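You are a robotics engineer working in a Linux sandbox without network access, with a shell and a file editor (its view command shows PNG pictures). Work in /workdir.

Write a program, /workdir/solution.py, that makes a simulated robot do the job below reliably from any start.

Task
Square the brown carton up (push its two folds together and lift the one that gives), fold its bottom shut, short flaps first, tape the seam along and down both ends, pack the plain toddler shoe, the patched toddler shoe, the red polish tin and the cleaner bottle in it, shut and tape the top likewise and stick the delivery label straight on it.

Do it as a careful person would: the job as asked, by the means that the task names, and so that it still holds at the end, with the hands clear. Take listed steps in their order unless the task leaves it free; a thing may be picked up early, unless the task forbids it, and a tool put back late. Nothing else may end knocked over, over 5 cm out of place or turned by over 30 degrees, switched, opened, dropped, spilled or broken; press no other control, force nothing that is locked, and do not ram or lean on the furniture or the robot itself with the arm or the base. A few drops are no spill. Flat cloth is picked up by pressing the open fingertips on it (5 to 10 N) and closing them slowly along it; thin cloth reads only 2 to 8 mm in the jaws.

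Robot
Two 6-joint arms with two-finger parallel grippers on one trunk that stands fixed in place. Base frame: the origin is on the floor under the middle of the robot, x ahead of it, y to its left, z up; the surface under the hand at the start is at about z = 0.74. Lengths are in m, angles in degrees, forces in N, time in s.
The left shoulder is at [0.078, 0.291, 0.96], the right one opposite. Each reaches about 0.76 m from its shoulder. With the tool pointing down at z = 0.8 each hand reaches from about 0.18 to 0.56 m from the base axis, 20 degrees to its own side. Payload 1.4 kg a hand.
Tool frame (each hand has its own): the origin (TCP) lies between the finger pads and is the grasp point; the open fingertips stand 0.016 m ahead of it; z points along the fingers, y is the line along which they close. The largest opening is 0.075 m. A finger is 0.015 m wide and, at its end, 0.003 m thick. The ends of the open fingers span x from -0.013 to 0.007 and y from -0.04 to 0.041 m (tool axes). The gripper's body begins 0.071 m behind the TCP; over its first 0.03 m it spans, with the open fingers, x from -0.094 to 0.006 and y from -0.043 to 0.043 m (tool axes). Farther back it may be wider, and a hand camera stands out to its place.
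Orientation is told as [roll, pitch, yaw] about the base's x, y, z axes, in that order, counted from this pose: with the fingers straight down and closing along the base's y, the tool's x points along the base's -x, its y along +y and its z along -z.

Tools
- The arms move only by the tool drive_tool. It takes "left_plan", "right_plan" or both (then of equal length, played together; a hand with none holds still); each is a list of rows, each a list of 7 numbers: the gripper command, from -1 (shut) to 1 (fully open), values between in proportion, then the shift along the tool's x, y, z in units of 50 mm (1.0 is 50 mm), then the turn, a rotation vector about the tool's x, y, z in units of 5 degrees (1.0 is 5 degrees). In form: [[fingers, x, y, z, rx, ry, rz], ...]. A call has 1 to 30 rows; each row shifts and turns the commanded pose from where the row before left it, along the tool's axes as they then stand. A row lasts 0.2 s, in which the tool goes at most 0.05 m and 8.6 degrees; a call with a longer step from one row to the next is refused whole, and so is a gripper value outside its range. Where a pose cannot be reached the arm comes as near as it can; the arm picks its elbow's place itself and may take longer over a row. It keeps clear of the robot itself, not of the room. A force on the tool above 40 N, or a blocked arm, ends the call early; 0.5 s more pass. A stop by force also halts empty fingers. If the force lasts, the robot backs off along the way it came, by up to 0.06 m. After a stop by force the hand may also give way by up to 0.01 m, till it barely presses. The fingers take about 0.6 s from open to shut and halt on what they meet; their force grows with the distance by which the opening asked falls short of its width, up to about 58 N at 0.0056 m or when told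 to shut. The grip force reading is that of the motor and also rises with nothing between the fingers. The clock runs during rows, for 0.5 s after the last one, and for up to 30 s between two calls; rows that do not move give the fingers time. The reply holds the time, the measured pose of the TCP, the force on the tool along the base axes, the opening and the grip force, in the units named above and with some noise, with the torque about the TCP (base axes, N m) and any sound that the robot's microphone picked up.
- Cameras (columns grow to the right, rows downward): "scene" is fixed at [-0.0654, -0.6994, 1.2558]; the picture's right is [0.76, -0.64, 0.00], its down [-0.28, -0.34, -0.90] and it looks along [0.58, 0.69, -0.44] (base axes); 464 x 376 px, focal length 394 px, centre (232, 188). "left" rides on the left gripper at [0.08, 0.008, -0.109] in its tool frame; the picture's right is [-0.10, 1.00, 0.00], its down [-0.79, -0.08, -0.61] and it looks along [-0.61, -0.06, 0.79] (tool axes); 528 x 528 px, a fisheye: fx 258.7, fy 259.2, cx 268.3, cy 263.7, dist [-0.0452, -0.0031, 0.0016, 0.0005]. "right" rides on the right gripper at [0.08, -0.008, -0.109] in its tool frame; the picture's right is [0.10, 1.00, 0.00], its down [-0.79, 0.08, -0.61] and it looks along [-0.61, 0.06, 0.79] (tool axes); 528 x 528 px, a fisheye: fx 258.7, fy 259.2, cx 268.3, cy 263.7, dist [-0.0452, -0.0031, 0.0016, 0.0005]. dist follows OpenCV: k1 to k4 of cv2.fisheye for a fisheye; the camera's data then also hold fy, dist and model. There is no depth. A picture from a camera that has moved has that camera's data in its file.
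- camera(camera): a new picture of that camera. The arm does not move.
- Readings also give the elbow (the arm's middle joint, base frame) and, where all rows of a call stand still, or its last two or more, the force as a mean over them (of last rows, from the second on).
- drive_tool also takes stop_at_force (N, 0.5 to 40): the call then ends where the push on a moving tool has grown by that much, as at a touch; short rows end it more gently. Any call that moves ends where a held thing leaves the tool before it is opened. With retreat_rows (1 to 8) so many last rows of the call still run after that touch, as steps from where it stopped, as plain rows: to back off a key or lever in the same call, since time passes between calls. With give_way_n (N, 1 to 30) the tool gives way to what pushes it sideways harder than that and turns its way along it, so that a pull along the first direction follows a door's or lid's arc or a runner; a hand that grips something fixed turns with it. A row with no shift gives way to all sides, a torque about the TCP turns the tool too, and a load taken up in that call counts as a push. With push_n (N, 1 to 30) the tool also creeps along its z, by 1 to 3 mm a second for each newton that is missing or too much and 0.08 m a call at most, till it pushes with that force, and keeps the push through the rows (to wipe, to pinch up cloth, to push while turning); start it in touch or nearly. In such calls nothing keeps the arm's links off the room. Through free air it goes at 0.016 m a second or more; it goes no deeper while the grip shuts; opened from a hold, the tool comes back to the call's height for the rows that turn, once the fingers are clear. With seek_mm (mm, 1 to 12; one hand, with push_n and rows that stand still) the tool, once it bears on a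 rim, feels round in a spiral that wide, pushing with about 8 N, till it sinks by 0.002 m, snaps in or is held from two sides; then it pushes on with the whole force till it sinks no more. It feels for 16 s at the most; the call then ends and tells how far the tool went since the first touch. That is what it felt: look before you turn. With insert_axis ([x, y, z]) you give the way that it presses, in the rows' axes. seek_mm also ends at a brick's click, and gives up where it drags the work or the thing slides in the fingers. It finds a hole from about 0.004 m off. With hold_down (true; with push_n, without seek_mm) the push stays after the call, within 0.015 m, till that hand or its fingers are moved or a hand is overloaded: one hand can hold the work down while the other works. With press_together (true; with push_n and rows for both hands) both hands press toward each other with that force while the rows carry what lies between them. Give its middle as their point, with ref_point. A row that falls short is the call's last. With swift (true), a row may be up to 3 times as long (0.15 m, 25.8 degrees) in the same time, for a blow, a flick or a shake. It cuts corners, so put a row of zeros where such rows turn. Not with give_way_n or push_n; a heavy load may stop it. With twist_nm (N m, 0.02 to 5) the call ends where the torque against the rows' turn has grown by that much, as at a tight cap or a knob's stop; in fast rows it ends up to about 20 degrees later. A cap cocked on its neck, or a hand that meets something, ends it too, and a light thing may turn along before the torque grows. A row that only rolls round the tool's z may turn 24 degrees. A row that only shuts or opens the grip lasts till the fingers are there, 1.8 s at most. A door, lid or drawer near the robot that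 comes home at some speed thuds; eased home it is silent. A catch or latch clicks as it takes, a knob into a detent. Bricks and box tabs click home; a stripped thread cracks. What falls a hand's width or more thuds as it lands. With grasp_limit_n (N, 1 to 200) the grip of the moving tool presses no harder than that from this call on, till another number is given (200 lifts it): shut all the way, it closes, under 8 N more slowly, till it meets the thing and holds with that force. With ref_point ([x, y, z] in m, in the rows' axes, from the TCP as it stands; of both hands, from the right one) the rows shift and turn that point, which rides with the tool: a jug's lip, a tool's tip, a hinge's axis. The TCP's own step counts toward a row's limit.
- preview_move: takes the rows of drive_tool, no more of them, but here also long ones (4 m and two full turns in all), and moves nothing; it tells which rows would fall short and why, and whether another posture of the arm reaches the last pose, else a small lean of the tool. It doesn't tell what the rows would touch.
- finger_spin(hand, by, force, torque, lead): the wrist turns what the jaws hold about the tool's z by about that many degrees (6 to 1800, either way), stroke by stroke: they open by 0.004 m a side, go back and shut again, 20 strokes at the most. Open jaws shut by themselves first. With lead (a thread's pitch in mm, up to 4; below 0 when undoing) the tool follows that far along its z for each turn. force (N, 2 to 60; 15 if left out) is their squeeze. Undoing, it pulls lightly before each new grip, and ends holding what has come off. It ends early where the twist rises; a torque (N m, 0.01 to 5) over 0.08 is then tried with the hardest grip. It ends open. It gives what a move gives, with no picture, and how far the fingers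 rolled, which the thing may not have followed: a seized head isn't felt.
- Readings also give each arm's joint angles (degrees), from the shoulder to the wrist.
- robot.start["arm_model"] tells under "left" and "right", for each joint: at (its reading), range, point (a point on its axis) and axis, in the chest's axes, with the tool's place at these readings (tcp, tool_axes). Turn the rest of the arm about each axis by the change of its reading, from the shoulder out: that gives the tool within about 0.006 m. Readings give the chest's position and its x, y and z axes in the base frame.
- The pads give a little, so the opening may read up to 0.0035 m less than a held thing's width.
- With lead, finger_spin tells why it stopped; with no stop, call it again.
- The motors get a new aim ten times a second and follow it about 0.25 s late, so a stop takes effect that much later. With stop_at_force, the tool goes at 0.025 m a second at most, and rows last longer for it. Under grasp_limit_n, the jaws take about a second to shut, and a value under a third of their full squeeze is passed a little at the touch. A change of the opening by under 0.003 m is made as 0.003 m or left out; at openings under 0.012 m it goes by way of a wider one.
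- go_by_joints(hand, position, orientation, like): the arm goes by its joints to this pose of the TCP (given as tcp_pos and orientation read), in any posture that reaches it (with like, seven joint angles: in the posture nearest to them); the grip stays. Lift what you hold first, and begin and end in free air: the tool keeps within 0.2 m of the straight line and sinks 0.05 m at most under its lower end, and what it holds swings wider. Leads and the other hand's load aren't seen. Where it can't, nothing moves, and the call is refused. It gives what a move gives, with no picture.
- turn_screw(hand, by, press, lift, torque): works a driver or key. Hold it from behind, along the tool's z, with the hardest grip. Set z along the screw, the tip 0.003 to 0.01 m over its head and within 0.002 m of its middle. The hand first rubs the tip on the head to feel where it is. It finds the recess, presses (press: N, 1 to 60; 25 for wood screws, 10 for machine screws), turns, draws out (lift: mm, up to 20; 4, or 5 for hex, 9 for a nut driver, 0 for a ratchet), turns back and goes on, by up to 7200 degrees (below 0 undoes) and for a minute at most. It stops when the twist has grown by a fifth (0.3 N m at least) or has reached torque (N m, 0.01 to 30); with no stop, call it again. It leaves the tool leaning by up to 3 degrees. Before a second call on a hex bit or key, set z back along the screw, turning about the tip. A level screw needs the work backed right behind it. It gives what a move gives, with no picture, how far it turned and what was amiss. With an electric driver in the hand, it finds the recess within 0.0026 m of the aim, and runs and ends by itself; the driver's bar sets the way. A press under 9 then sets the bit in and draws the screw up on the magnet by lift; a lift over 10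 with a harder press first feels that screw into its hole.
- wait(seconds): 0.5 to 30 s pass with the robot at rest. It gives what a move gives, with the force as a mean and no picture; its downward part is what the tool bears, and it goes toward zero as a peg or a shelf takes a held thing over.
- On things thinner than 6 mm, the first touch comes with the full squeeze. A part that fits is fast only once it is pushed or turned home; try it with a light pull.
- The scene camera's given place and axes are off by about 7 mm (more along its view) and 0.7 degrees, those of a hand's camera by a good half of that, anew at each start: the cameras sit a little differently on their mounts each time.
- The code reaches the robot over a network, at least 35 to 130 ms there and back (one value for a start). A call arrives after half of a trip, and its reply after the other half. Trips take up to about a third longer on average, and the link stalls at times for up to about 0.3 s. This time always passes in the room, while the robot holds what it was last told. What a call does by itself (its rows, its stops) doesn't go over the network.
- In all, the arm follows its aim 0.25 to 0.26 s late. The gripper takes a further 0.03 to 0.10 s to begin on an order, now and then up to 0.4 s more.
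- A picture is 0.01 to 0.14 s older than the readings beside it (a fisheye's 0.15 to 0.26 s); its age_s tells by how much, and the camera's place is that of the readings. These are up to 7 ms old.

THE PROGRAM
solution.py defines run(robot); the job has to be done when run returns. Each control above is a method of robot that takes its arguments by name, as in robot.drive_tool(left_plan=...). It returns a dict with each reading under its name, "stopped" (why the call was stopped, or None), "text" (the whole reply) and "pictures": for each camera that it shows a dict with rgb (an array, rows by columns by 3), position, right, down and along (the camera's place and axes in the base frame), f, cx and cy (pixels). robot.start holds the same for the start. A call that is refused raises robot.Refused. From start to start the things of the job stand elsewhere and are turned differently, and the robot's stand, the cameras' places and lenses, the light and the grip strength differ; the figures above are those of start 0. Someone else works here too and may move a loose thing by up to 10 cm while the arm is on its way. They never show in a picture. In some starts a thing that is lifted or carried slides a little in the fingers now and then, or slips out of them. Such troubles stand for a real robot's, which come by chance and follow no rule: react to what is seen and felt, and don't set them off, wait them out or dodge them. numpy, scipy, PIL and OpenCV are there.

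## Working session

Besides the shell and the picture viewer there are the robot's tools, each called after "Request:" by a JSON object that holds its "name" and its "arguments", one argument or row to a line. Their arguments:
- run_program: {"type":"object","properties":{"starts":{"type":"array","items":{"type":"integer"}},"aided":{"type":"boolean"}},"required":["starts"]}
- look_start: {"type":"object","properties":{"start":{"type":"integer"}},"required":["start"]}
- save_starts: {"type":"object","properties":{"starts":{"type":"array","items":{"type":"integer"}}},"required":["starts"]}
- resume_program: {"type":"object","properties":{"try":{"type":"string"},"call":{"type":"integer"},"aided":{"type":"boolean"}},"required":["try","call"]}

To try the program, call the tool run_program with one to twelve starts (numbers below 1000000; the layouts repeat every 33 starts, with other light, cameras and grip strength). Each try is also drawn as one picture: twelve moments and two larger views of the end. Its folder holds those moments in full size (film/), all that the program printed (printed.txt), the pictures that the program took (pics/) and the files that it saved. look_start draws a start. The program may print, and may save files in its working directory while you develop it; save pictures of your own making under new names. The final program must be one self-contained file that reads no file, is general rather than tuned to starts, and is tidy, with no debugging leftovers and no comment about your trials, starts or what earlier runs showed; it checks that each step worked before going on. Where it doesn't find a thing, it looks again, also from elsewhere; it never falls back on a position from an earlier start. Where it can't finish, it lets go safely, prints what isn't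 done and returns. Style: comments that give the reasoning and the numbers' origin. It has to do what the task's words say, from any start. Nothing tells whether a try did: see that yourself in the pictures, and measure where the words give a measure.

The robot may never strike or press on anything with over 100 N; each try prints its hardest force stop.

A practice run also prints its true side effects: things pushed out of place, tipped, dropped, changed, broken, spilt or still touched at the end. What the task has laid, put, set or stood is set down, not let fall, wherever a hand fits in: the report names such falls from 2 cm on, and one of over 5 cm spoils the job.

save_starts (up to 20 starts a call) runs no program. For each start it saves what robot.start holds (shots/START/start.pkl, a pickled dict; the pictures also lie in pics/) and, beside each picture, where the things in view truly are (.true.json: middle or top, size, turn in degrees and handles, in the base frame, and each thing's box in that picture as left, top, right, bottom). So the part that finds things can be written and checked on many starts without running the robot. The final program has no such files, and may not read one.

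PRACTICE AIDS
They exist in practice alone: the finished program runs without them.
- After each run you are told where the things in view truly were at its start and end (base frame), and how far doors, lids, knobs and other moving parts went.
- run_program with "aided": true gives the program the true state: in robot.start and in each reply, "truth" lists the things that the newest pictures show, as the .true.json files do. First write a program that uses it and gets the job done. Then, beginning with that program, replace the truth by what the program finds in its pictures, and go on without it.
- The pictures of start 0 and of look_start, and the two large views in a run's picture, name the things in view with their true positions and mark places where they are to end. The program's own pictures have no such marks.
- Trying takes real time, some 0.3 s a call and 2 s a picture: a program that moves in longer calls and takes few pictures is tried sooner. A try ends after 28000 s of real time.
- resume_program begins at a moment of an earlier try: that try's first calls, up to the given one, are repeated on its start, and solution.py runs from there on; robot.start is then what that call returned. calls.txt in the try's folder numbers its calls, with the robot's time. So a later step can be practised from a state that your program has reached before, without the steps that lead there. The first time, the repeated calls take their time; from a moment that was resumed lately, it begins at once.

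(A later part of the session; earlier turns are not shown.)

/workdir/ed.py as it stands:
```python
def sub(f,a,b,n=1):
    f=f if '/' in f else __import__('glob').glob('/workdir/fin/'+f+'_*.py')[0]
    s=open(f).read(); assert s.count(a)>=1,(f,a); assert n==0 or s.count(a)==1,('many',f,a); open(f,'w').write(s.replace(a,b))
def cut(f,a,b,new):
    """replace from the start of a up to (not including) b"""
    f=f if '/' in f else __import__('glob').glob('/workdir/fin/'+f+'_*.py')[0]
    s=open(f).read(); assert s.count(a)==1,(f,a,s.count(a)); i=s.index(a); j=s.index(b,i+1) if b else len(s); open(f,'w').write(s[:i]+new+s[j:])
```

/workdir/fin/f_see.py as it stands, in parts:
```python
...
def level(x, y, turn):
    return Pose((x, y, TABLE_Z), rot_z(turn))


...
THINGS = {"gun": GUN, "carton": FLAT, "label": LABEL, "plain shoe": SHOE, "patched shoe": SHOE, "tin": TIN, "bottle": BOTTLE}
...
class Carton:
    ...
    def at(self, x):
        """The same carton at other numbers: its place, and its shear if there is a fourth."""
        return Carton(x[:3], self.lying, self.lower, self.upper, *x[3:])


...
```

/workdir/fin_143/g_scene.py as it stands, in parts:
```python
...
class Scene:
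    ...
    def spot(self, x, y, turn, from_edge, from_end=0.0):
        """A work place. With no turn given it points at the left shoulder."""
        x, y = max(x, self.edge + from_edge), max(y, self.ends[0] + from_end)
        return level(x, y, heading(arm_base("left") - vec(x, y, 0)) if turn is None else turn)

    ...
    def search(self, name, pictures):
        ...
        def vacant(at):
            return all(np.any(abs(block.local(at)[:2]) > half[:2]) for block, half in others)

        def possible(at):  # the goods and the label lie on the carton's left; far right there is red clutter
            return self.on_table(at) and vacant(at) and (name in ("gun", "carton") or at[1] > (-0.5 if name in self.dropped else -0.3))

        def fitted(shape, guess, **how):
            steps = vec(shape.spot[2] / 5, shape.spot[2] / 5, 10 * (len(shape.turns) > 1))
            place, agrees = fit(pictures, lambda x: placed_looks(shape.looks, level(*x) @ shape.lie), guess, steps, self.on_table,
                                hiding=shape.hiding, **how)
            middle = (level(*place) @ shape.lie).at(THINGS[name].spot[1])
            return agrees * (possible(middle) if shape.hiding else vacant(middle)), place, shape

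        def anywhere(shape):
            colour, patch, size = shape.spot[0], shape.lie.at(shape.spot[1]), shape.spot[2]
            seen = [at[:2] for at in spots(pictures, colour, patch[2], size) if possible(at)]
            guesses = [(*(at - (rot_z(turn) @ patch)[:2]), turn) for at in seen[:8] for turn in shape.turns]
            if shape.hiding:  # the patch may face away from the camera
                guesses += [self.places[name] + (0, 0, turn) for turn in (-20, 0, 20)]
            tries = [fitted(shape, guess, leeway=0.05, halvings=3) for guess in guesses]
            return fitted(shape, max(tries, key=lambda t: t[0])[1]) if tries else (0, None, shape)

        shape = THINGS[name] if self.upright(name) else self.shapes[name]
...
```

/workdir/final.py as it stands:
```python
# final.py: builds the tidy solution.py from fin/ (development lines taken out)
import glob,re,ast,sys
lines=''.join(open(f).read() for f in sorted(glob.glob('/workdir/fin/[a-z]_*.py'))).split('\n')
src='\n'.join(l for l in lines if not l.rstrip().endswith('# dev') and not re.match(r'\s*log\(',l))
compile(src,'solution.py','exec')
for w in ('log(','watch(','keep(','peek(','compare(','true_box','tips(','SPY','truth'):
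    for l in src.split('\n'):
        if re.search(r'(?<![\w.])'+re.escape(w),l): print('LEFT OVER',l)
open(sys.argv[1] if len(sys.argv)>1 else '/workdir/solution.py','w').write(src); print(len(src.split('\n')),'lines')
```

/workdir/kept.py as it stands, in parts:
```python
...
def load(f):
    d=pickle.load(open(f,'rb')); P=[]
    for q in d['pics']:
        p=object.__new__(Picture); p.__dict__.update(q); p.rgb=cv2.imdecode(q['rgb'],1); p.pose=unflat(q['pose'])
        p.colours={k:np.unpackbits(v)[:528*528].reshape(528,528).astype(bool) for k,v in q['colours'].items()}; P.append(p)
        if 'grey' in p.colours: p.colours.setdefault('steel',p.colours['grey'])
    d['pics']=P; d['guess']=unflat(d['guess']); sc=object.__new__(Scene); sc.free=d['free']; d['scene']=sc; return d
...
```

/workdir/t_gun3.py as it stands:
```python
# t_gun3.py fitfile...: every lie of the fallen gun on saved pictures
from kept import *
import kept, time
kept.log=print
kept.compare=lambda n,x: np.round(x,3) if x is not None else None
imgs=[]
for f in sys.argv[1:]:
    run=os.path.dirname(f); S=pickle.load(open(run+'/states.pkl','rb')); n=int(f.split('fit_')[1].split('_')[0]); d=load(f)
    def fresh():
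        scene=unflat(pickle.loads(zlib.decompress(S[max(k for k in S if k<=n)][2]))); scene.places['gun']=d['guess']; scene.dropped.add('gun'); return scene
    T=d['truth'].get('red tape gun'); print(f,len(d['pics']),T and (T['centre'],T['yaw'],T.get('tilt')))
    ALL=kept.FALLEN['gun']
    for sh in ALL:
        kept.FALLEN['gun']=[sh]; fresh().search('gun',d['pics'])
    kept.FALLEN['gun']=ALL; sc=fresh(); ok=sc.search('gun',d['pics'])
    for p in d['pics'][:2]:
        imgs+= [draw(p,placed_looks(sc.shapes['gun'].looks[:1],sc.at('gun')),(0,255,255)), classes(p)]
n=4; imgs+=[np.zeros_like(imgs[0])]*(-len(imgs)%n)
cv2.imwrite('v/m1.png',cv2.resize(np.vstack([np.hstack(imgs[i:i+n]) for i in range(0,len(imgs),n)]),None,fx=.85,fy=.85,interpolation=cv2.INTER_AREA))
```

```bash
cd /workdir && python3 - <<'E'
from ed import *
sub('g','''            tries = [fitted(shape, guess, leeway=0.05, halvings=3) for guess in guesses]
            return fitted(shape, max(tries, key=lambda t: t[0])[1]) if tries else (0, None, shape)
''','''            rough = sorted((fitted(shape, guess, leeway=0.05, halvings=3) for guess in guesses), key=lambda t: t[0])
            return max((fitted(shape, t[1]) for t in rough[-4 if shape.hiding else -1:]), key=lambda t: t[0], default=(0, None, shape))
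''')
E
(python3 t_gun4.py gun 0 2 > /tmp/g0.txt & python3 t_gun4.py gun 1 2 > /tmp/g1.txt; wait); cat /tmp/g0.txt /tmp/g1.txt | sort > /tmp/g_B.txt; grep -v "^135_start200/fit_\(1[01]\|[89]\)" /tmp/g_B.txt | cut -c1-150
```

```text
110_start9/fit_294_gun.pkl 2 ([0.411, -0.583], 24.0, 175) -> 1 [ 0.313 -0.606 25.   ] [0.0, 0.79, 0.0, 0.14]
110_start9/fit_321_gun.pkl 2 ([0.42, -0.56], 24.0, 0) -> 0 [  0.335  -0.609 384.062] [0.78, 0.01, -0.0, 0.33]
112_start9/fit_282_gun.pkl 2 ([0.698, -0.294], 121.0, 0) -> 0 [  0.755  -0.352 124.375] [0.87, 0.15, 0.0, 0.53]
112_start9/fit_293_gun.pkl 2 ([0.595, -0.37], 125.0, 0) -> 0 [  0.652  -0.429 125.938] [0.74, 0.0, 0.14, 0.31]
112_start9/fit_348_gun.pkl 2 None -> 3 [  0.766  -0.481 195.   ] [-0.0, 0.0, -0.0, 0.26]
112_start9/fit_351_gun.pkl 3 None -> 1 [  0.932  -0.526 140.   ] [-0.0, 0.32, -0.0, 0.25]
112_start9/fit_370_gun.pkl 2 ([0.816, -0.482], 131.0, 90) -> 3 [  0.808  -0.487 230.   ] [0.27, 0.41, 0.1, 0.45]
112_start9/fit_380_gun.pkl 2 ([0.825, -0.516], 141.0, 90) -> 3 [  0.907  -0.412 199.375] [0.36, 0.35, 0.24, 0.72]
112_start9/fit_383_gun.pkl 3 None -> 3 [  0.917  -0.441 189.375] [0.24, 0.22, 0.14, 0.72]
112_start9/fit_386_gun.pkl 4 None -> 3 [  0.917  -0.441 189.375] [0.24, 0.22, 0.14, 0.72]
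112_start9/fit_389_gun.pkl 5 None -> 3 [  0.917  -0.441 189.375] [0.24, 0.22, 0.14, 0.72]
112_start9/fit_417_gun.pkl 2 ([0.825, -0.516], 141.0, 90) -> 3 [  0.828  -0.522 230.   ] [0.33, 0.26, 0.14, 0.45]
112_start9/fit_420_gun.pkl 3 None -> 3 [  0.921  -0.522 160.   ] [0.19, 0.36, 0.09, 0.76]
112_start9/fit_423_gun.pkl 4 None -> 3 [  0.921  -0.522 160.   ] [0.17, 0.36, 0.09, 0.76]
112_start9/fit_476_gun.pkl 2 ([0.825, -0.516], 141.0, 90) -> 3 [  0.909  -0.553 150.   ] [0.5, 0.42, 0.19, 1.0]
112_start9/fit_498_gun.pkl 2 ([0.825, -0.516], 141.0, 90) -> 3 [  0.907  -0.552 150.   ] [0.29, 0.3, 0.26, 0.99]
112_start9/fit_551_gun.pkl 2 ([0.825, -0.516], 141.0, 90) -> 3 [  0.908  -0.553 150.   ] [0.44, 0.37, 0.18, 1.0]
117_start85/fit_878_gun.pkl 2 None -> 0 [ 0.231 -0.724 38.75 ] [0.85, 0.26, 0.12, 0.43]
126_start1008/fit_683_gun.pkl 2 None -> 0 [ 0.343 -0.665 37.5  ] [0.76, -0.0, 0.16, 0.49]
131_start200/fit_597_gun.pkl 2 ([0.645, -0.382], -162.0, 90) -> 3 [  0.734  -0.363 191.25 ] [0.0, 0.0, -0.0, 0.79]
131_start200/fit_609_gun.pkl 2 ([0.659, -0.415], -151.0, 90) -> 3 [   0.732   -0.367 -150.   ] [0.04, -0.0, -0.0, 0.95]
131_start200/fit_619_gun.pkl 2 ([0.679, -0.44], -140.0, 90) -> 3 [  0.747  -0.379 220.625] [-0.0, 0.0, 0.0, 0.8]
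131_start200/fit_622_gun.pkl 3 None -> 3 [  0.748  -0.381 220.   ] [0.0, 0.0, 0.0, 0.78]
131_start200/fit_625_gun.pkl 4 None -> 3 [  0.747  -0.38  220.625] [-0.0, -0.0, -0.0, 0.62]
132_start200/fit_610_gun.pkl 2 ([0.648, -0.385], -168.0, 90) -> 3 [  0.736  -0.365 190.   ] [0.0, 0.0, -0.0, 0.96]
132_start200/fit_621_gun.pkl 2 ([0.651, -0.445], -143.0, 90) -> 3 [  0.716  -0.381 220.   ] [-0.0, -0.0, 0.02, 0.91]
132_start200/fit_624_gun.pkl 3 None -> 3 [  0.716  -0.381 220.   ] [-0.0, -0.0, 0.05, 0.91]
132_start200/fit_627_gun.pkl 4 ([0.651, -0.445], -143.0, 90) -> 3 [   0.715   -0.381 -139.688] [-0.0, 0.0, 0.05, 0.9]
132_start200/fit_630_gun.pkl 5 ([0.651, -0.445], -143.0, 90) -> 3 [   0.715   -0.381 -139.375] [0.0, 0.0, -0.0, 0.94]
133_start200/fit_610_gun.pkl 2 ([0.648, -0.385], -168.0, 90) -> 3 [  0.729  -0.34  200.   ] [0.0, -0.0, -0.0, 0.95]
133_start200/fit_621_gun.pkl 2 ([0.646, -0.38], -163.0, 90) -> 3 [   0.733   -0.354 -165.938] [-0.0, -0.0, 0.08, 0.79]
133_start200/fit_624_gun.pkl 3 ([0.646, -0.38], -163.0, 90) -> 3 [   0.733   -0.358 -167.188] [-0.0, -0.0, -0.0, 0.72]
133_start200/fit_627_gun.pkl 4 ([0.646, -0.38], -163.0, 90) -> 3 [  0.728  -0.34  200.   ] [-0.0, -0.0, 0.0, 0.71]
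133_start200/fit_630_gun.pkl 5 ([0.646, -0.38], -163.0, 90) -> 3 [  0.728  -0.34  200.   ] [0.1, 0.0, 0.0, 0.71]
133_start200/fit_641_gun.pkl 2 ([0.651, -0.38], -166.0, 90) -> 3 [   0.734   -0.349 -164.688] [0.0, 0.0, 0.1, 0.86]
133_start200/fit_652_gun.pkl 2 ([0.656, -0.376], -171.0, 90) -> 3 [  0.745  -0.354 190.   ] [0.0, 0.0, 0.2, 0.79]
133_start200/fit_663_gun.pkl 2 ([0.659, -0.374], -174.0, 90) -> 3 [   0.745   -0.348 -170.   ] [-0.0, -0.0, -0.0, 0.79]
133_start200/fit_666_gun.pkl 3 ([0.659, -0.374], -174.0, 90) -> 3 [   0.745   -0.348 -170.   ] [0.0, 0.0, -0.0, 0.76]
133_start200/fit_677_gun.pkl 2 ([0.661, -0.372], -177.0, 90) -> 3 [  0.748  -0.355 185.312] [-0.0, -0.0, -0.0, 0.76]
133_start200/fit_680_gun.pkl 3 ([0.661, -0.372], -177.0, 90) -> 3 [   0.748   -0.343 -170.   ] [-0.0, 0.0, -0.0, 0.77]
133_start200/fit_683_gun.pkl 4 ([0.661, -0.372], -177.0, 90) -> 3 [   0.748   -0.343 -170.   ] [0.0, 0.0, 0.0, 0.77]
133_start200/fit_686_gun.pkl 5 ([0.661, -0.372], -177.0, 90) -> 3 [   0.748   -0.344 -170.625] [0.0, 0.0, 0.0, 0.77]
134_start200/fit_610_gun.pkl 2 ([0.647, -0.383], -167.0, 90) -> 3 [  0.729  -0.341 199.375] [-0.0, -0.0, 0.46, 1.01]
134_start200/fit_624_gun.pkl 2 ([0.657, -0.454], -162.0, 176) -> 1 [  0.748  -0.448 192.5  ] [0.0, 0.78, 0.3, 0.6]
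134_start200/fit_635_gun.pkl 2 ([0.519, -0.431], -164.0, 176) -> 1 [  0.61   -0.409 197.5  ] [0.0, 0.69, -0.0, 0.31]
134_start200/fit_661_gun.pkl 2 ([0.394, -0.569], 26.0, 0) -> 0 [ 0.321 -0.622 27.188] [0.8, 0.22, 0.0, 0.31]
135_start200/fit_723_gun.pkl 2 ([0.554, -0.471], -171.0, 176) -> 1 [  0.644  -0.464 189.375] [-0.0, 0.74, 0.7, 0.42]
135_start200/fit_727_gun.pkl 3 ([0.556, -0.473], -171.0, 176) -> 1 [  0.644  -0.464 189.375] [0.01, 0.74, 0.14, 0.41]
135_start200/fit_730_gun.pkl 4 None -> 1 [  0.644  -0.464 189.375] [0.01, 0.74, 0.14, 0.41]
135_start200/fit_733_gun.pkl 5 ([0.557, -0.478], -171.0, 174) -> 1 [  0.644  -0.464 189.375] [0.01, 0.74, 0.14, 0.41]
136_start1008/fit_238_gun.pkl 2 ([0.59, -0.54], 112.0, 90) -> 3 [  0.62   -0.626 111.875] [0.29, -0.01, 0.43, 0.61]
136_start1008/fit_252_gun.pkl 2 ([0.534, -0.581], 116.0, 174) -> 1 [  0.557  -0.669 117.5  ] [-0.0, 0.79, -0.0, 0.13]
136_start1008/fit_263_gun.pkl 2 ([0.5, -0.523], 115.0, 176) -> 1 [  0.513  -0.614 113.75 ] [0.0, 0.82, -0.0, 0.04]
136_start1008/fit_290_gun.pkl 2 ([0.4, -0.613], 25.0, 0) -> 0 [ 0.319 -0.67  25.312] [0.78, -0.0, 0.2, 0.56]
143_start214/fit_762_gun.pkl 2 ([0.623, -0.447], 127.0, 176) -> 1 [  0.667  -0.526 127.5  ] [0.0, 0.82, -0.0, 0.19]
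143_start214/fit_773_gun.pkl 2 ([0.527, -0.424], 127.0, 176) -> 1 [  0.567  -0.502 126.25 ] [0.0, 0.8, -0.0, 0.12]
143_start214/fit_799_gun.pkl 2 ([0.391, -0.617], 26.0, 0) -> 0 [ 0.317 -0.669 25.312] [0.88, 0.0, 0.21, 0.62]
143_start214/fit_818_gun.pkl 2 ([0.391, -0.617], 26.0, 0) -> 0 [ 0.318 -0.671 27.188] [0.76, 0.0, -0.0, 0.35]
143_start218/fit_340_gun.pkl 2 ([0.508, -0.716], 19.0, 0) -> 0 [ 0.413 -0.768 18.75 ] [0.95, 0.2, 0.19, 0.91]
143_start218/fit_359_gun.pkl 2 ([0.508, -0.716], 19.0, 0) -> 0 [ 0.415 -0.767 18.75 ] [0.79, 0.3, 0.21, 0.5]
143_start218/fit_369_gun.pkl 2 ([0.475, -0.686], 19.0, 0) -> 0 [ 0.381 -0.735 19.375] [0.77, -0.0, 0.25, 0.27]
85
85
```

```bash
cd /workdir && grep -h "clutter\|edge" runs/143_start218/log.txt runs/143_start214/log.txt | head; python3 t_gun3.py runs/143_start218/fit_340_gun.pkl runs/143_start214/fit_799_gun.pkl runs/136_start1008/fit_290_gun.pkl runs/135_start200/fit_723_gun.pkl runs/143_start218/fit_359_gun.pkl runs/126_start1008/fit_683_gun.pkl
```

```text
   clutter [ 0.48 -0.84] [0.05 0.1 ]
   clutter [ 0.77 -0.83] [0.18 0.1 ]
   clutter [ 0.86 -0.67] [0.06 0.1 ]
   clutter [0.88 0.18] [0.07 0.27]
   edge 0.245 ends [-0.875  0.375]
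   edge 0.1943 0.0089
   clutter [ 0.53 -0.71] [0.04 0.04]
   clutter [ 0.83 -0.73] [0.08 0.16]
   clutter [ 0.89 -0.55] [0.04 0.03]
   edge 0.305 ends [-0.77  0.48]
runs/143_start218/fit_340_gun.pkl 2 ([0.508, -0.716, 0.769], 19.0, 0)
   search gun [ 0.413 -0.768 18.75 ] q0.95 
   search gun [  0.42   -0.781 363.125] q0.20 [ 0.1  0.  -1. ]
   search gun [ 0.422 -0.77  34.375] q0.19 [0.1 1.  0. ]
   search gun [  0.44   -0.802 328.75 ] q0.91 [ 0.4 -0.9  0. ]
   search gun [ 0.413 -0.768 18.75 ] q0.95 
runs/143_start214/fit_799_gun.pkl 2 ([0.391, -0.617, 0.769], 26.0, 0)
   search gun [ 0.317 -0.669 25.312] q0.88 
   search gun [  0.76   -0.748 340.   ] q0.00 [ 0.1  0.  -1. ]
   search gun [ 0.323 -0.672 36.25 ] q0.21 [0.1 1.  0. ]
   search gun [ 0.315 -0.674 27.812] q0.62 [ 0.4 -0.9  0. ]
   search gun [ 0.317 -0.669 25.312] q0.88 
runs/136_start1008/fit_290_gun.pkl 2 ([0.4, -0.613, 0.769], 25.0, 0)
   search gun [ 0.319 -0.67  25.312] q0.78 
   search gun [  0.839  -0.946 338.75 ] q-0.00 [ 0.1  0.  -1. ]
   search gun [ 0.325 -0.672 35.312] q0.20 [0.1 1.  0. ]
   search gun [ 0.312 -0.674 25.   ] q0.56 [ 0.4 -0.9  0. ]
   search gun [ 0.319 -0.67  25.312] q0.78 
runs/135_start200/fit_723_gun.pkl 2 ([0.554, -0.471, 0.767], -171.0, 176)
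   search gun [  0.747  -0.47  350.   ] q-0.00 
   search gun [  0.644  -0.464 189.375] q0.74 [ 0.1  0.  -1. ]
   search gun [  0.864  -0.493 125.   ] q0.70 [0.1 1.  0. ]
   search gun [  0.624  -0.419 227.5  ] q0.42 [ 0.4 -0.9  0. ]
   search gun [  0.644  -0.464 189.375] q0.74 [ 0.1  0.  -1. ]
runs/143_start218/fit_359_gun.pkl 2 ([0.508, -0.716, 0.769], 19.0, 0)
   search gun [ 0.415 -0.767 18.75 ] q0.79 
   search gun [  0.653  -0.684 200.   ] q0.30 [ 0.1  0.  -1. ]
   search gun [ 0.417 -0.769 35.   ] q0.21 [0.1 1.  0. ]
   search gun [ 0.409 -0.771 30.   ] q0.50 [ 0.4 -0.9  0. ]
   search gun [ 0.415 -0.767 18.75 ] q0.79 
runs/126_start1008/fit_683_gun.pkl 2 None
   search gun [ 0.343 -0.665 37.5  ] q0.76 
   search gun [  0.399  -0.694 307.5  ] q-0.00 [ 0.1  0.  -1. ]
   search gun [ 0.352 -0.666 50.   ] q0.16 [0.1 1.  0. ]
   search gun [ 0.341 -0.672 37.5  ] q0.49 [ 0.4 -0.9  0. ]
   search gun [ 0.343 -0.665 37.5  ] q0.76 
```

```bash
cd /workdir && python3 - <<'E'
from ed import *
sub('g','''            middle = (level(*place) @ shape.lie).at(THINGS[name].spot[1])
            return agrees * (possible(middle) if shape.hiding else vacant(middle)), place, shape
''','''            middle, halfway = (level(*place) @ shape.lie).at(np.outer((1, 0.5), THINGS[name].spot[1]))
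            return agrees * (possible(middle) and possible(halfway) if shape.hiding else vacant(middle)), place, shape
''')
E
(python3 t_gun4.py gun 0 2 > /tmp/g0.txt & python3 t_gun4.py gun 1 2 > /tmp/g1.txt; wait); cat /tmp/g0.txt /tmp/g1.txt | sort > /tmp/g_C.txt; diff /tmp/g_B.txt /tmp/g_C.txt | grep '^>' | cut -c1-150;  python3 t_gun4.py shoe 0 1 | cut -c1-170
```

```text
> 112_start9/fit_282_gun.pkl 2 ([0.698, -0.294], 121.0, 0) -> 0 [  0.755  -0.352 124.375] [0.87, -0.0, 0.0, 0.53]
> 112_start9/fit_380_gun.pkl 2 ([0.825, -0.516], 141.0, 90) -> 3 [  0.907  -0.412 199.375] [0.36, 0.06, 0.24, 0.72]
> 112_start9/fit_417_gun.pkl 2 ([0.825, -0.516], 141.0, 90) -> 3 [  0.828  -0.522 230.   ] [0.33, 0.24, 0.14, 0.45]
> 112_start9/fit_420_gun.pkl 3 None -> 3 [  0.921  -0.522 160.   ] [0.19, 0.19, 0.09, 0.76]
> 112_start9/fit_423_gun.pkl 4 None -> 3 [  0.921  -0.522 160.   ] [0.17, 0.19, 0.09, 0.76]
> 112_start9/fit_476_gun.pkl 2 ([0.825, -0.516], 141.0, 90) -> 3 [  0.909  -0.553 150.   ] [0.5, 0.37, 0.19, 1.0]
> 112_start9/fit_498_gun.pkl 2 ([0.825, -0.516], 141.0, 90) -> 3 [  0.907  -0.552 150.   ] [0.29, 0.29, 0.26, 0.99]
> 112_start9/fit_551_gun.pkl 2 ([0.825, -0.516], 141.0, 90) -> 3 [  0.908  -0.553 150.   ] [0.44, 0.34, 0.18, 1.0]
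> 131_start200/fit_609_gun.pkl 2 ([0.659, -0.415], -151.0, 90) -> 3 [   0.732   -0.367 -150.   ] [0.04, 0.0, -0.0, 0.95]
> 131_start200/fit_619_gun.pkl 2 ([0.679, -0.44], -140.0, 90) -> 3 [  0.747  -0.379 220.625] [-0.0, 0.0, -0.0, 0.8]
> 131_start200/fit_622_gun.pkl 3 None -> 3 [  0.748  -0.381 220.   ] [0.0, -0.0, -0.0, 0.78]
> 132_start200/fit_624_gun.pkl 3 None -> 3 [  0.716  -0.381 220.   ] [0.0, -0.0, 0.05, 0.91]
> 133_start200/fit_621_gun.pkl 2 ([0.646, -0.38], -163.0, 90) -> 3 [   0.733   -0.354 -165.938] [0.0, -0.0, 0.08, 0.79]
> 133_start200/fit_627_gun.pkl 4 ([0.646, -0.38], -163.0, 90) -> 3 [  0.728  -0.34  200.   ] [0.0, -0.0, 0.0, 0.71]
> 133_start200/fit_630_gun.pkl 5 ([0.646, -0.38], -163.0, 90) -> 3 [  0.728  -0.34  200.   ] [0.0, 0.0, 0.0, 0.71]
> 133_start200/fit_680_gun.pkl 3 ([0.661, -0.372], -177.0, 90) -> 3 [   0.748   -0.343 -170.   ] [0.0, 0.0, -0.0, 0.77]
> 133_start200/fit_683_gun.pkl 4 ([0.661, -0.372], -177.0, 90) -> 3 [   0.748   -0.343 -170.   ] [0.0, 0.0, -0.0, 0.77]
> 133_start200/fit_686_gun.pkl 5 ([0.661, -0.372], -177.0, 90) -> 3 [   0.748   -0.344 -170.625] [-0.0, 0.0, -0.0, 0.77]
> 134_start200/fit_610_gun.pkl 2 ([0.647, -0.383], -167.0, 90) -> 3 [  0.729  -0.341 199.375] [-0.0, -0.0, -0.0, 1.01]
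> 134_start200/fit_624_gun.pkl 2 ([0.657, -0.454], -162.0, 176) -> 1 [  0.748  -0.448 192.5  ] [0.0, 0.78, 0.16, 0.6]
> 134_start200/fit_661_gun.pkl 2 ([0.394, -0.569], 26.0, 0) -> 0 [ 0.321 -0.622 27.188] [0.8, 0.08, 0.0, 0.31]
> 135_start200/fit_1072_gun.pkl 3 ([0.559, -0.482], -172.0, 176) -> 1 [  0.646  -0.503 180.312] [-0.0, 1.12, -0.0, 0.31]
> 135_start200/fit_1075_gun.pkl 4 ([0.559, -0.482], -172.0, 176) -> 1 [  0.646  -0.502 180.625] [-0.0, 1.13, 0.0, 0.29]
> 135_start200/fit_869_gun.pkl 2 ([0.559, -0.482], -172.0, 176) -> 1 [  0.646  -0.497 181.875] [0.0, 1.11, 0.55, 0.32]
> 135_start200/fit_872_gun.pkl 3 ([0.559, -0.482], -172.0, 176) -> 1 [  0.647  -0.5   181.25 ] [-0.0, 1.11, 0.0, 0.31]
> 135_start200/fit_922_gun.pkl 3 ([0.559, -0.482], -172.0, 176) -> 1 [  0.645  -0.499 181.562] [-0.0, 1.15, 0.04, 0.3]
> 135_start200/fit_925_gun.pkl 4 ([0.559, -0.482], -172.0, 176) -> 1 [  0.646  -0.499 181.25 ] [-0.0, 1.14, 0.0, 0.3]
> 135_start200/fit_978_gun.pkl 5 ([0.559, -0.482], -172.0, 176) -> 1 [  0.654  -0.496 180.   ] [-0.0, 0.87, 0.0, 0.26]
> 143_start218/fit_340_gun.pkl 2 ([0.508, -0.716], 19.0, 0) -> 0 [ 0.413 -0.768 18.75 ] [0.95, 0.2, 0.19, 0.38]
Still running in the background as job /tmp/bash_jobs.1000/8bba6a3fa446 (pid 15467).
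```

```bash
cd /workdir && python3 -c "
import json;L=json.load(open('/tmp/list_shoe.json'));print(len(L));import collections;print(collections.Counter(f.split('/')[1] for f in L))"; cat /tmp/bash_jobs.1000/8bba6a3fa446/stdout | tail -5
```

```text
39
Counter({'137_start203': 16, '139_start203': 5, '114_start43': 3, '141_start203': 3, '142_start203': 3, '126_start112': 2, '117_start75': 1, '126_start1026': 1, '126_start1065': 1, '126_start1094': 1, '126_start1095': 1, '138_start203': 1, '140_start203': 1})
> 135_start200/fit_872_gun.pkl 3 ([0.559, -0.482], -172.0, 176) -> 1 [  0.647  -0.5   181.25 ] [-0.0, 1.11, 0.0, 0.31]
> 135_start200/fit_922_gun.pkl 3 ([0.559, -0.482], -172.0, 176) -> 1 [  0.645  -0.499 181.562] [-0.0, 1.15, 0.04, 0.3]
> 135_start200/fit_925_gun.pkl 4 ([0.559, -0.482], -172.0, 176) -> 1 [  0.646  -0.499 181.25 ] [-0.0, 1.14, 0.0, 0.3]
> 135_start200/fit_978_gun.pkl 5 ([0.559, -0.482], -172.0, 176) -> 1 [  0.654  -0.496 180.   ] [-0.0, 0.87, 0.0, 0.26]
> 143_start218/fit_340_gun.pkl 2 ([0.508, -0.716], 19.0, 0) -> 0 [ 0.413 -0.768 18.75 ] [0.95, 0.2, 0.19, 0.38]
```

```bash
tail -41 /tmp/bash_jobs.1000/8bba6a3fa446/stdout; cat /tmp/bash_jobs.1000/8bba6a3fa446/stderr | tail
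```

```text
> 143_start218/fit_340_gun.pkl 2 ([0.508, -0.716], 19.0, 0) -> 0 [ 0.413 -0.768 18.75 ] [0.95, 0.2, 0.19, 0.38]
39
114_start43/fit_433_patched_shoe.pkl 2 None -> 0 [ 0.415 -0.063 33.75 ] [0.5, 0.0, -0.08, -0.09]
114_start43/fit_472_patched_shoe.pkl 2 None -> 0 [ 0.513 -0.057 26.875] [0.49, 0.0, 0.03, 0.1]
114_start43/fit_475_patched_shoe.pkl 3 None -> 0 [ 0.512 -0.057 25.312] [0.68, 0.0, 0.0, 0.1]
117_start75/fit_386_patched_shoe.pkl 2 None -> 0 [0.403 0.09  6.875] [0.49, 0.0, 0.02, -0.02]
126_start1026/fit_366_plain_shoe.pkl 2 None -> 0 [ 0.415 -0.045 31.25 ] [0.52, 0.0, -0.05, -0.03]
126_start1065/fit_399_patched_shoe.pkl 2 None -> 0 [ 0.413 -0.064 37.5  ] [0.5, 0.37, -0.07, -0.04]
126_start1094/fit_394_patched_shoe.pkl 2 None -> 0 [0.322 0.159 2.188] [0.54, 0.0, 0.21, 0.33]
126_start1095/fit_405_patched_shoe.pkl 2 None -> 0 [ 0.352  0.115 14.062] [0.54, 0.0, 0.21, 0.34]
126_start112/fit_395_plain_shoe.pkl 2 None -> 0 [  0.412   0.135 115.   ] [0.55, 0.0, 0.18, 0.15]
126_start112/fit_453_plain_shoe.pkl 2 None -> 0 [ 0.472 -0.024 60.938] [0.56, 0.0, 0.23, 0.2]
137_start203/fit_489_patched_shoe.pkl 2 ([0.435, 0.008], 97.0, 170) -> 1 [  0.422   0.01  366.875] [0.09, 0.83, 0.17, 0.04]
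137_start203/fit_492_patched_shoe.pkl 3 ([0.435, 0.008], 97.0, 170) -> 1 [0.422 0.009 7.188] [0.27, 0.83, 0.27, 0.11]
137_start203/fit_495_patched_shoe.pkl 4 ([0.435, 0.008], 97.0, 170) -> 1 [0.423 0.01  6.562] [0.09, 0.83, 0.28, 0.17]
137_start203/fit_498_patched_shoe.pkl 5 ([0.435, 0.008], 97.0, 170) -> 1 [0.423 0.01  6.562] [0.09, 0.83, 0.28, 0.17]
137_start203/fit_540_patched_shoe.pkl 2 ([0.435, 0.008], 97.0, 170) -> 1 [0.423 0.009 6.562] [0.15, 0.86, 0.43, 0.3]
137_start203/fit_543_patched_shoe.pkl 3 ([0.435, 0.008], 97.0, 170) -> 1 [  0.423   0.01  367.5  ] [0.16, 0.85, 0.43, 0.27]
137_start203/fit_546_patched_shoe.pkl 4 ([0.435, 0.008], 97.0, 170) -> 1 [  0.423   0.009 366.562] [0.05, 0.82, 0.41, 0.28]
137_start203/fit_549_patched_shoe.pkl 5 ([0.435, 0.008], 97.0, 170) -> 1 [  0.423   0.009 366.562] [0.05, 0.82, 0.41, 0.28]
137_start203/fit_590_patched_shoe.pkl 2 ([0.435, 0.008], 97.0, 170) -> 1 [0.424 0.01  7.5  ] [0.15, 0.87, 0.49, 0.29]
137_start203/fit_593_patched_shoe.pkl 3 ([0.435, 0.008], 97.0, 170) -> 1 [0.422 0.009 6.875] [0.16, 0.82, 0.41, 0.22]
137_start203/fit_596_patched_shoe.pkl 4 ([0.435, 0.008], 97.0, 170) -> 1 [0.424 0.009 6.25 ] [0.08, 0.85, 0.39, 0.3]
137_start203/fit_599_patched_shoe.pkl 5 ([0.435, 0.008], 97.0, 170) -> 1 [0.424 0.009 6.25 ] [0.08, 0.85, 0.39, 0.3]
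137_start203/fit_640_patched_shoe.pkl 2 ([0.435, 0.008], 97.0, 170) -> 1 [  0.423   0.01  367.5  ] [0.15, 0.87, 0.43, 0.3]
137_start203/fit_643_patched_shoe.pkl 3 ([0.435, 0.008], 97.0, 170) -> 1 [0.423 0.01  7.188] [0.13, 0.84, 0.34, 0.22]
137_start203/fit_646_patched_shoe.pkl 4 ([0.435, 0.008], 97.0, 170) -> 1 [0.423 0.009 5.625] [0.0, 0.83, 0.31, 0.18]
137_start203/fit_649_patched_shoe.pkl 5 ([0.435, 0.008], 97.0, 170) -> 1 [0.423 0.009 5.625] [0.0, 0.83, 0.31, 0.18]
138_start203/fit_489_patched_shoe.pkl 2 ([0.435, 0.008], 97.0, 170) -> 1 [0.422 0.009 6.25 ] [0.09, 0.83, 0.17, 0.04]
139_start203/fit_489_patched_shoe.pkl 2 ([0.435, 0.008], 97.0, 170) -> 1 [  0.422   0.01  365.938] [0.25, 0.83, 0.16, 0.04]
139_start203/fit_515_patched_shoe.pkl 2 ([0.363, -0.027], 92.0, 173) -> 1 [ 0.348 -0.026  1.25 ] [0.11, 0.84, 0.19, 0.31]
139_start203/fit_539_patched_shoe.pkl 2 ([0.364, -0.023], 92.0, 170) -> 1 [ 0.349 -0.02   1.318] [0.09, 0.79, 0.15, 0.29]
139_start203/fit_563_patched_shoe.pkl 2 ([0.362, -0.026], 92.0, 171) -> 1 [  0.346  -0.024 361.875] [0.1, 0.83, 0.17, 0.3]
139_start203/fit_587_patched_shoe.pkl 2 ([0.362, -0.02], 92.0, 170) -> 1 [ 0.346 -0.016  1.318] [0.09, 0.8, 0.14, 0.28]
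140_start203/fit_489_patched_shoe.pkl 2 ([0.435, 0.008], 97.0, 170) -> 1 [0.422 0.009 5.625] [0.1, 0.82, 0.17, 0.04]
141_start203/fit_489_patched_shoe.pkl 2 ([0.435, 0.008], 97.0, 170) -> 1 [0.422 0.009 5.625] [0.09, 0.84, 0.17, 0.04]
141_start203/fit_523_patched_shoe.pkl 2 ([0.359, -0.008], 78.0, 109) -> 2 [  0.348  -0.018 352.188] [0.25, 0.0, 0.83, 0.64]
141_start203/fit_555_patched_shoe.pkl 2 ([0.354, 0.041], -88.0, 0) -> 0 [0.346 0.04  1.25 ] [0.5, -0.0, 0.0, -0.05]
142_start203/fit_489_patched_shoe.pkl 2 ([0.435, 0.008], 97.0, 170) -> 1 [  0.422   0.01  365.938] [0.08, 0.84, 0.16, 0.03]
142_start203/fit_523_patched_shoe.pkl 2 ([0.36, -0.008], 79.0, 109) -> 2 [  0.347  -0.017 352.5  ] [0.26, 0.0, 0.78, 0.62]
142_start203/fit_555_patched_shoe.pkl 2 ([0.357, 0.038], -91.0, 0) -> 0 [ 0.349  0.037 -1.25 ] [0.5, 0.0, -0.2, 0.01]
```

```bash
cd /workdir && cp -r fin fin_144 && python3 final.py && python3 unused.py solution.py; wc -l solution.py; grep -n "log(\|keep(\|# dev\|SPY\|RESUME\|truth\|open(\|pickle\|start [0-9]\|try [0-9]\|trial" solution.py | head; awk '{ if (length($0)>m) m=length($0) } END {print m}' solution.py; sed -n 1,60p solution.py
```

```text
LEFT OVER     """log(red / green) and log(blue / green) of each pixel: they hardly change with light and shade."""
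2467 lines
unused top ['run']
attrs never read set()
longest line 161
2466 solution.py
554:    """log(red / green) and log(blue / green) of each pixel: they hardly change with light and shade."""
555:    rgb = np.log(cv2.GaussianBlur(picture.rgb.astype(np.float32), (0, 0), 0.7) + 2)
161
"""Makes up a flat carton, packs it, seals it and labels it, with two soft arms and the cameras on their hands.

The readings of such arms are degrees off, so the program first calibrates both of them on the scuffs in the table's
paint, and from then on plans in true poses (Arm, Rig). Things are found by fitting their outlines to the colours in
the pictures (fit, Scene). The job is the list STEPS at the end: each step checks its own result and raises Trouble,
upon which the hands let go, look again and repeat it. Lengths are in m, angles in degrees, forces in N.
"""
import collections
import contextlib
import functools
import itertools
import math
import re
import numpy as np
import cv2
from scipy import ndimage, spatial
from scipy.spatial.transform import Rotation

UP = np.array([0.0, 0.0, 1.0])
TABLE_Z = 0.74
HANDS = ("left", "right")
SIDE = {"left": 1.0, "right": -1.0}
FINGERS_DOWN = np.diag([-1.0, 1.0, -1.0])  # the tool's axes at orientation [0, 0, 0]


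def vec(*a):
    return np.array(a, float)


def unit(v):
    v = np.asarray(v, float)
    return v / math.sqrt(v @ v)


def cross(a, b):
    return vec(a[1] * b[2] - a[2] * b[1], a[2] * b[0] - a[0] * b[2], a[0] * b[1] - a[1] * b[0])


def cs(deg):
    return math.cos(math.radians(deg)), math.sin(math.radians(deg))


def rot(axis, deg):
    x, y, z = unit(axis)
    c, s = cs(deg)
    k = 1 - c
    return np.array([[c + x * x * k, x * y * k - z * s, x * z * k + y * s],
                     [x * y * k + z * s, c + y * y * k, y * z * k - x * s],
                     [x * z * k - y * s, y * z * k + x * s, c + z * z * k]])


def rot_z(deg):
    return rot(UP, deg)


def wrap(deg):
    return (deg + 180.0) % 360.0 - 180.0


def heading(v):
```

```bash
cd /workdir && grep -n "^def work\|^def run" solution.py; tail -150 solution.py
```

```text
1576:def work_room(scene):
2448:def run(robot):
                   lambda k: min(rig.ease("left", drawing(*k), 0.024, "label"), margin("left", *laid(label_place(scene), k)) / 8), "reach the label")
        way = drawing(*how)
        rig.travel("left", way[0])  # from lower down the label is seen too much edge on
        if np.linalg.norm(scene.locate("label", "left", [scene.look("left")]).p - feeder.p) < 0.015:
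            break
        feeder = scene.locate("label", "left")
    else:
        raise Trouble("the label's feeder does not stay in one place")
    rig.move(speed=0.06, left=way[1])
    rig.settle("left")
    rig.move(speed=0.04, left=way[2])
    rig.settle("left")
    rig.fingers(rows=6, left=0)
    rig.move(speed=0.04, left=way[3:])
    in_hand = tipped(end, label_axes(-13, *how[1:])).inverse()  # it droops
    rig.load["left"] = Load(placed(in_hand, block_balls(Pose((0, 0, 0)), (0.057, 0.038, 0.015))))
    rig.travel("left", laid(label_place(scene), how)[0], speed=0.15)
    rig.move(speed=0.05, left=laid(label_place(scene), how)[1])
    rig.settle("left")
    rig.load["left"] = NO_LOAD
    slipped = see_label(scene, rig.pose("left") @ in_hand)
    if slipped is None:
        raise Trouble("the label is not in the fingers")
    goal = label_place(scene)
    rig.move(speed=0.03, rest=2, left=laid(goal @ slipped.inverse(), how)[1:])
    rig.travel("right", presser(0.045, 0, 0.03))
    rig.move(speed=0.04, right=[presser(0.045, 0), presser(0.045, 0, 0, 6), presser(0.02, 0, 0, 6)])
    rig.fingers(left=0.016)
    rig.move(speed=0.04, left=laid(goal @ slipped.inverse(), how, ((-0.07, 0.015, 22), (-0.12, 0.04, 22))))
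    rig.move(speed=0.05, right=[presser(0.02, 0), presser(0.02, 0, 0.02)])
    rig.park("left")
    for x, y in itertools.product((0.045, 0.0, -0.025, -0.047), (0, 0.027, -0.027)):  # dabs: a stroke would drag the carton along
        rig.move(speed=0.06, right=[presser(x, y, 0.02), presser(x, y), presser(x, y, 0, 6), presser(x, y), presser(x, y, 0.02)])


def check_label(scene):
    lies = see_label(scene, label_place(scene))
    if lies is None or abs(heading(lies.r[:, 0])) > 8:
        raise Trouble("the label does not lie straight on the carton")


def put_gun_back(scene):
    def away():  # at its handle or at its roll; 5 cm and 30 degrees are allowed
        ends = cuboid((0, 0.125), (0,), (0,))
        return np.linalg.norm(scene.at("gun").at(ends) - scene.home.at(ends), axis=1).max() > 0.029

    if scene.home is None:
        return
    right_gun(scene)
    if away():
        scene.rig.park("left")
        carry(scene, "right", "gun", list(places_near(scene.home, 0.01, 0.01, (0, -5, 5))))
        scene.locate("gun", "right")
        if away():
            raise Trouble("the gun does not lie where it was found")


# Each step: what it does, the function and its further arguments, and how many steps to go back if it fails.
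STEPS = (("look round", (Scene.survey,), 0),
         ("put the tape gun aside", (put_gun_aside,), 0),
         ("put the goods aside", (put_goods_aside,), 0),
         ("slide the flat carton into reach", (slide_flat,), 0),
         ("square the carton up", (square_up,), 1),
         ("stand it bottom up", (stand_up, FIRST_STAND), 0),
         ("fold the short bottom flaps", (fold_short, FIRST_STAND), 0),
         ("bring it between the hands", (shift, SEALING), 0),
         ("have the tape gun ready", (put_gun_aside,), 0),
         ("fold the long bottom flaps", (fold_long,), 0),
         ("tape the bottom", (tape,), 2),
         ("put the tape gun aside again", (put_gun_aside,), 0),
         ("tip the carton over", (tip_over,), 0),
         ("stand it upright", (stand_up, PACKING), 0),
         *((f"pack the {name}", (pack, name), 0) for name in GOODS),
         ("bring the carton between the hands", (shift, SEALING), 0),
         ("fold the short top flaps", (fold_short, SEALING), 0),
         ("set it straight again", (shift, SEALING), 0),
         ("have the tape gun ready again", (put_gun_aside,), 0),
         ("fold the long top flaps", (fold_long,), 0),
         ("tape the top", (tape,), 2),
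         ("put the tape gun down", (put_gun_down,), 0),
         ("stick the label on", (stick_label,), 0),
         ("see that the label lies straight", (check_label,), 0),
         ("put the tape gun back", (put_gun_back,), 0),
         ("take the hands away", (lambda scene: scene.rig.park(*HANDS),), 0))


def let_go(scene):
    """After a setback: draws the hands back, puts down what they still hold, and parks them.

    A hand that holds flaps down stays, unless the gun has fallen: getting that back takes room.
    """
    rig = scene.rig

    def loosen(h):
        if scene.held[h]:
            name, grip = scene.held[h]
            rig.fingers(rows=5, force=grip.force, **{h: 0})
            if grip.widths[0] < rig.opening(h) < grip.widths[1]:
                return
            under = rig.pose(h) @ grip.pose.inverse()
            scene.put(name, (*under.p[:2], heading(under.r[:, 0])))  # it has fallen about there
            scene.dropped.add(name)
        release(scene, h, max(rig.opening(h) + 0.012, 0.02))

    def draw_back(h):
        if np.linalg.norm(rig.pose(h).p - PARKED[h].p) > 0.03:
            rig.move(speed=0.05, **{h: clear_of(rig.pose(h), 0.03)})

    def unload(h):
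        if scene.held[h]:
            name, grip = scene.held[h]
            places = (at @ scene.shapes[name].lie for at in places_near(level(*scene.places[name]), 0.12, 0.02, (0, -20, 20)))
            set_down(scene, h, best(places, lambda at: fits(scene, name, at, 0.01) and grip_ease(scene, h, name, at, grip), f"put the {name} down"))

    def attempt(action, argument):
        with contextlib.suppress(Exception):  # each of these is worth doing even if the one before has failed
            action(argument)

    def free_hands():
        return ("right",) if holds_flaps(scene) else HANDS

    for hand in free_hands():
        attempt(loosen, hand)
    if scene.untaped and ("gun" in scene.dropped or not holds_flaps(scene)):
        attempt(free_flaps, scene)
    for action, hand in itertools.product((draw_back, unload, rig.park), free_hands()):
        attempt(action, hand)
    if scene.carton:
        attempt(scene.locate_carton, "right")


def run(robot):
    scene, done, setbacks = Scene(Rig(robot)), 0, collections.Counter()
    while done < len(STEPS):
        what, (step, *arguments), back = STEPS[done]
        try:
            step(scene, *arguments)
            done += 1
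        except Exception as trouble:  # whatever it is, a refused call too: the hands have to let go safely
            print(f"Trying to {what}: {trouble}")
            setbacks[done] += 1
            if setbacks[done] > 5:
                scene.hold = None
                # The last two steps tidy up, and are still tried.
                following = max(done + 1, len(STEPS) - 2)
                print("Not done:", "; ".join(what for what, _, _ in STEPS[done:following]))
                done = following
            else:
                done -= back
            let_go(scene)
```

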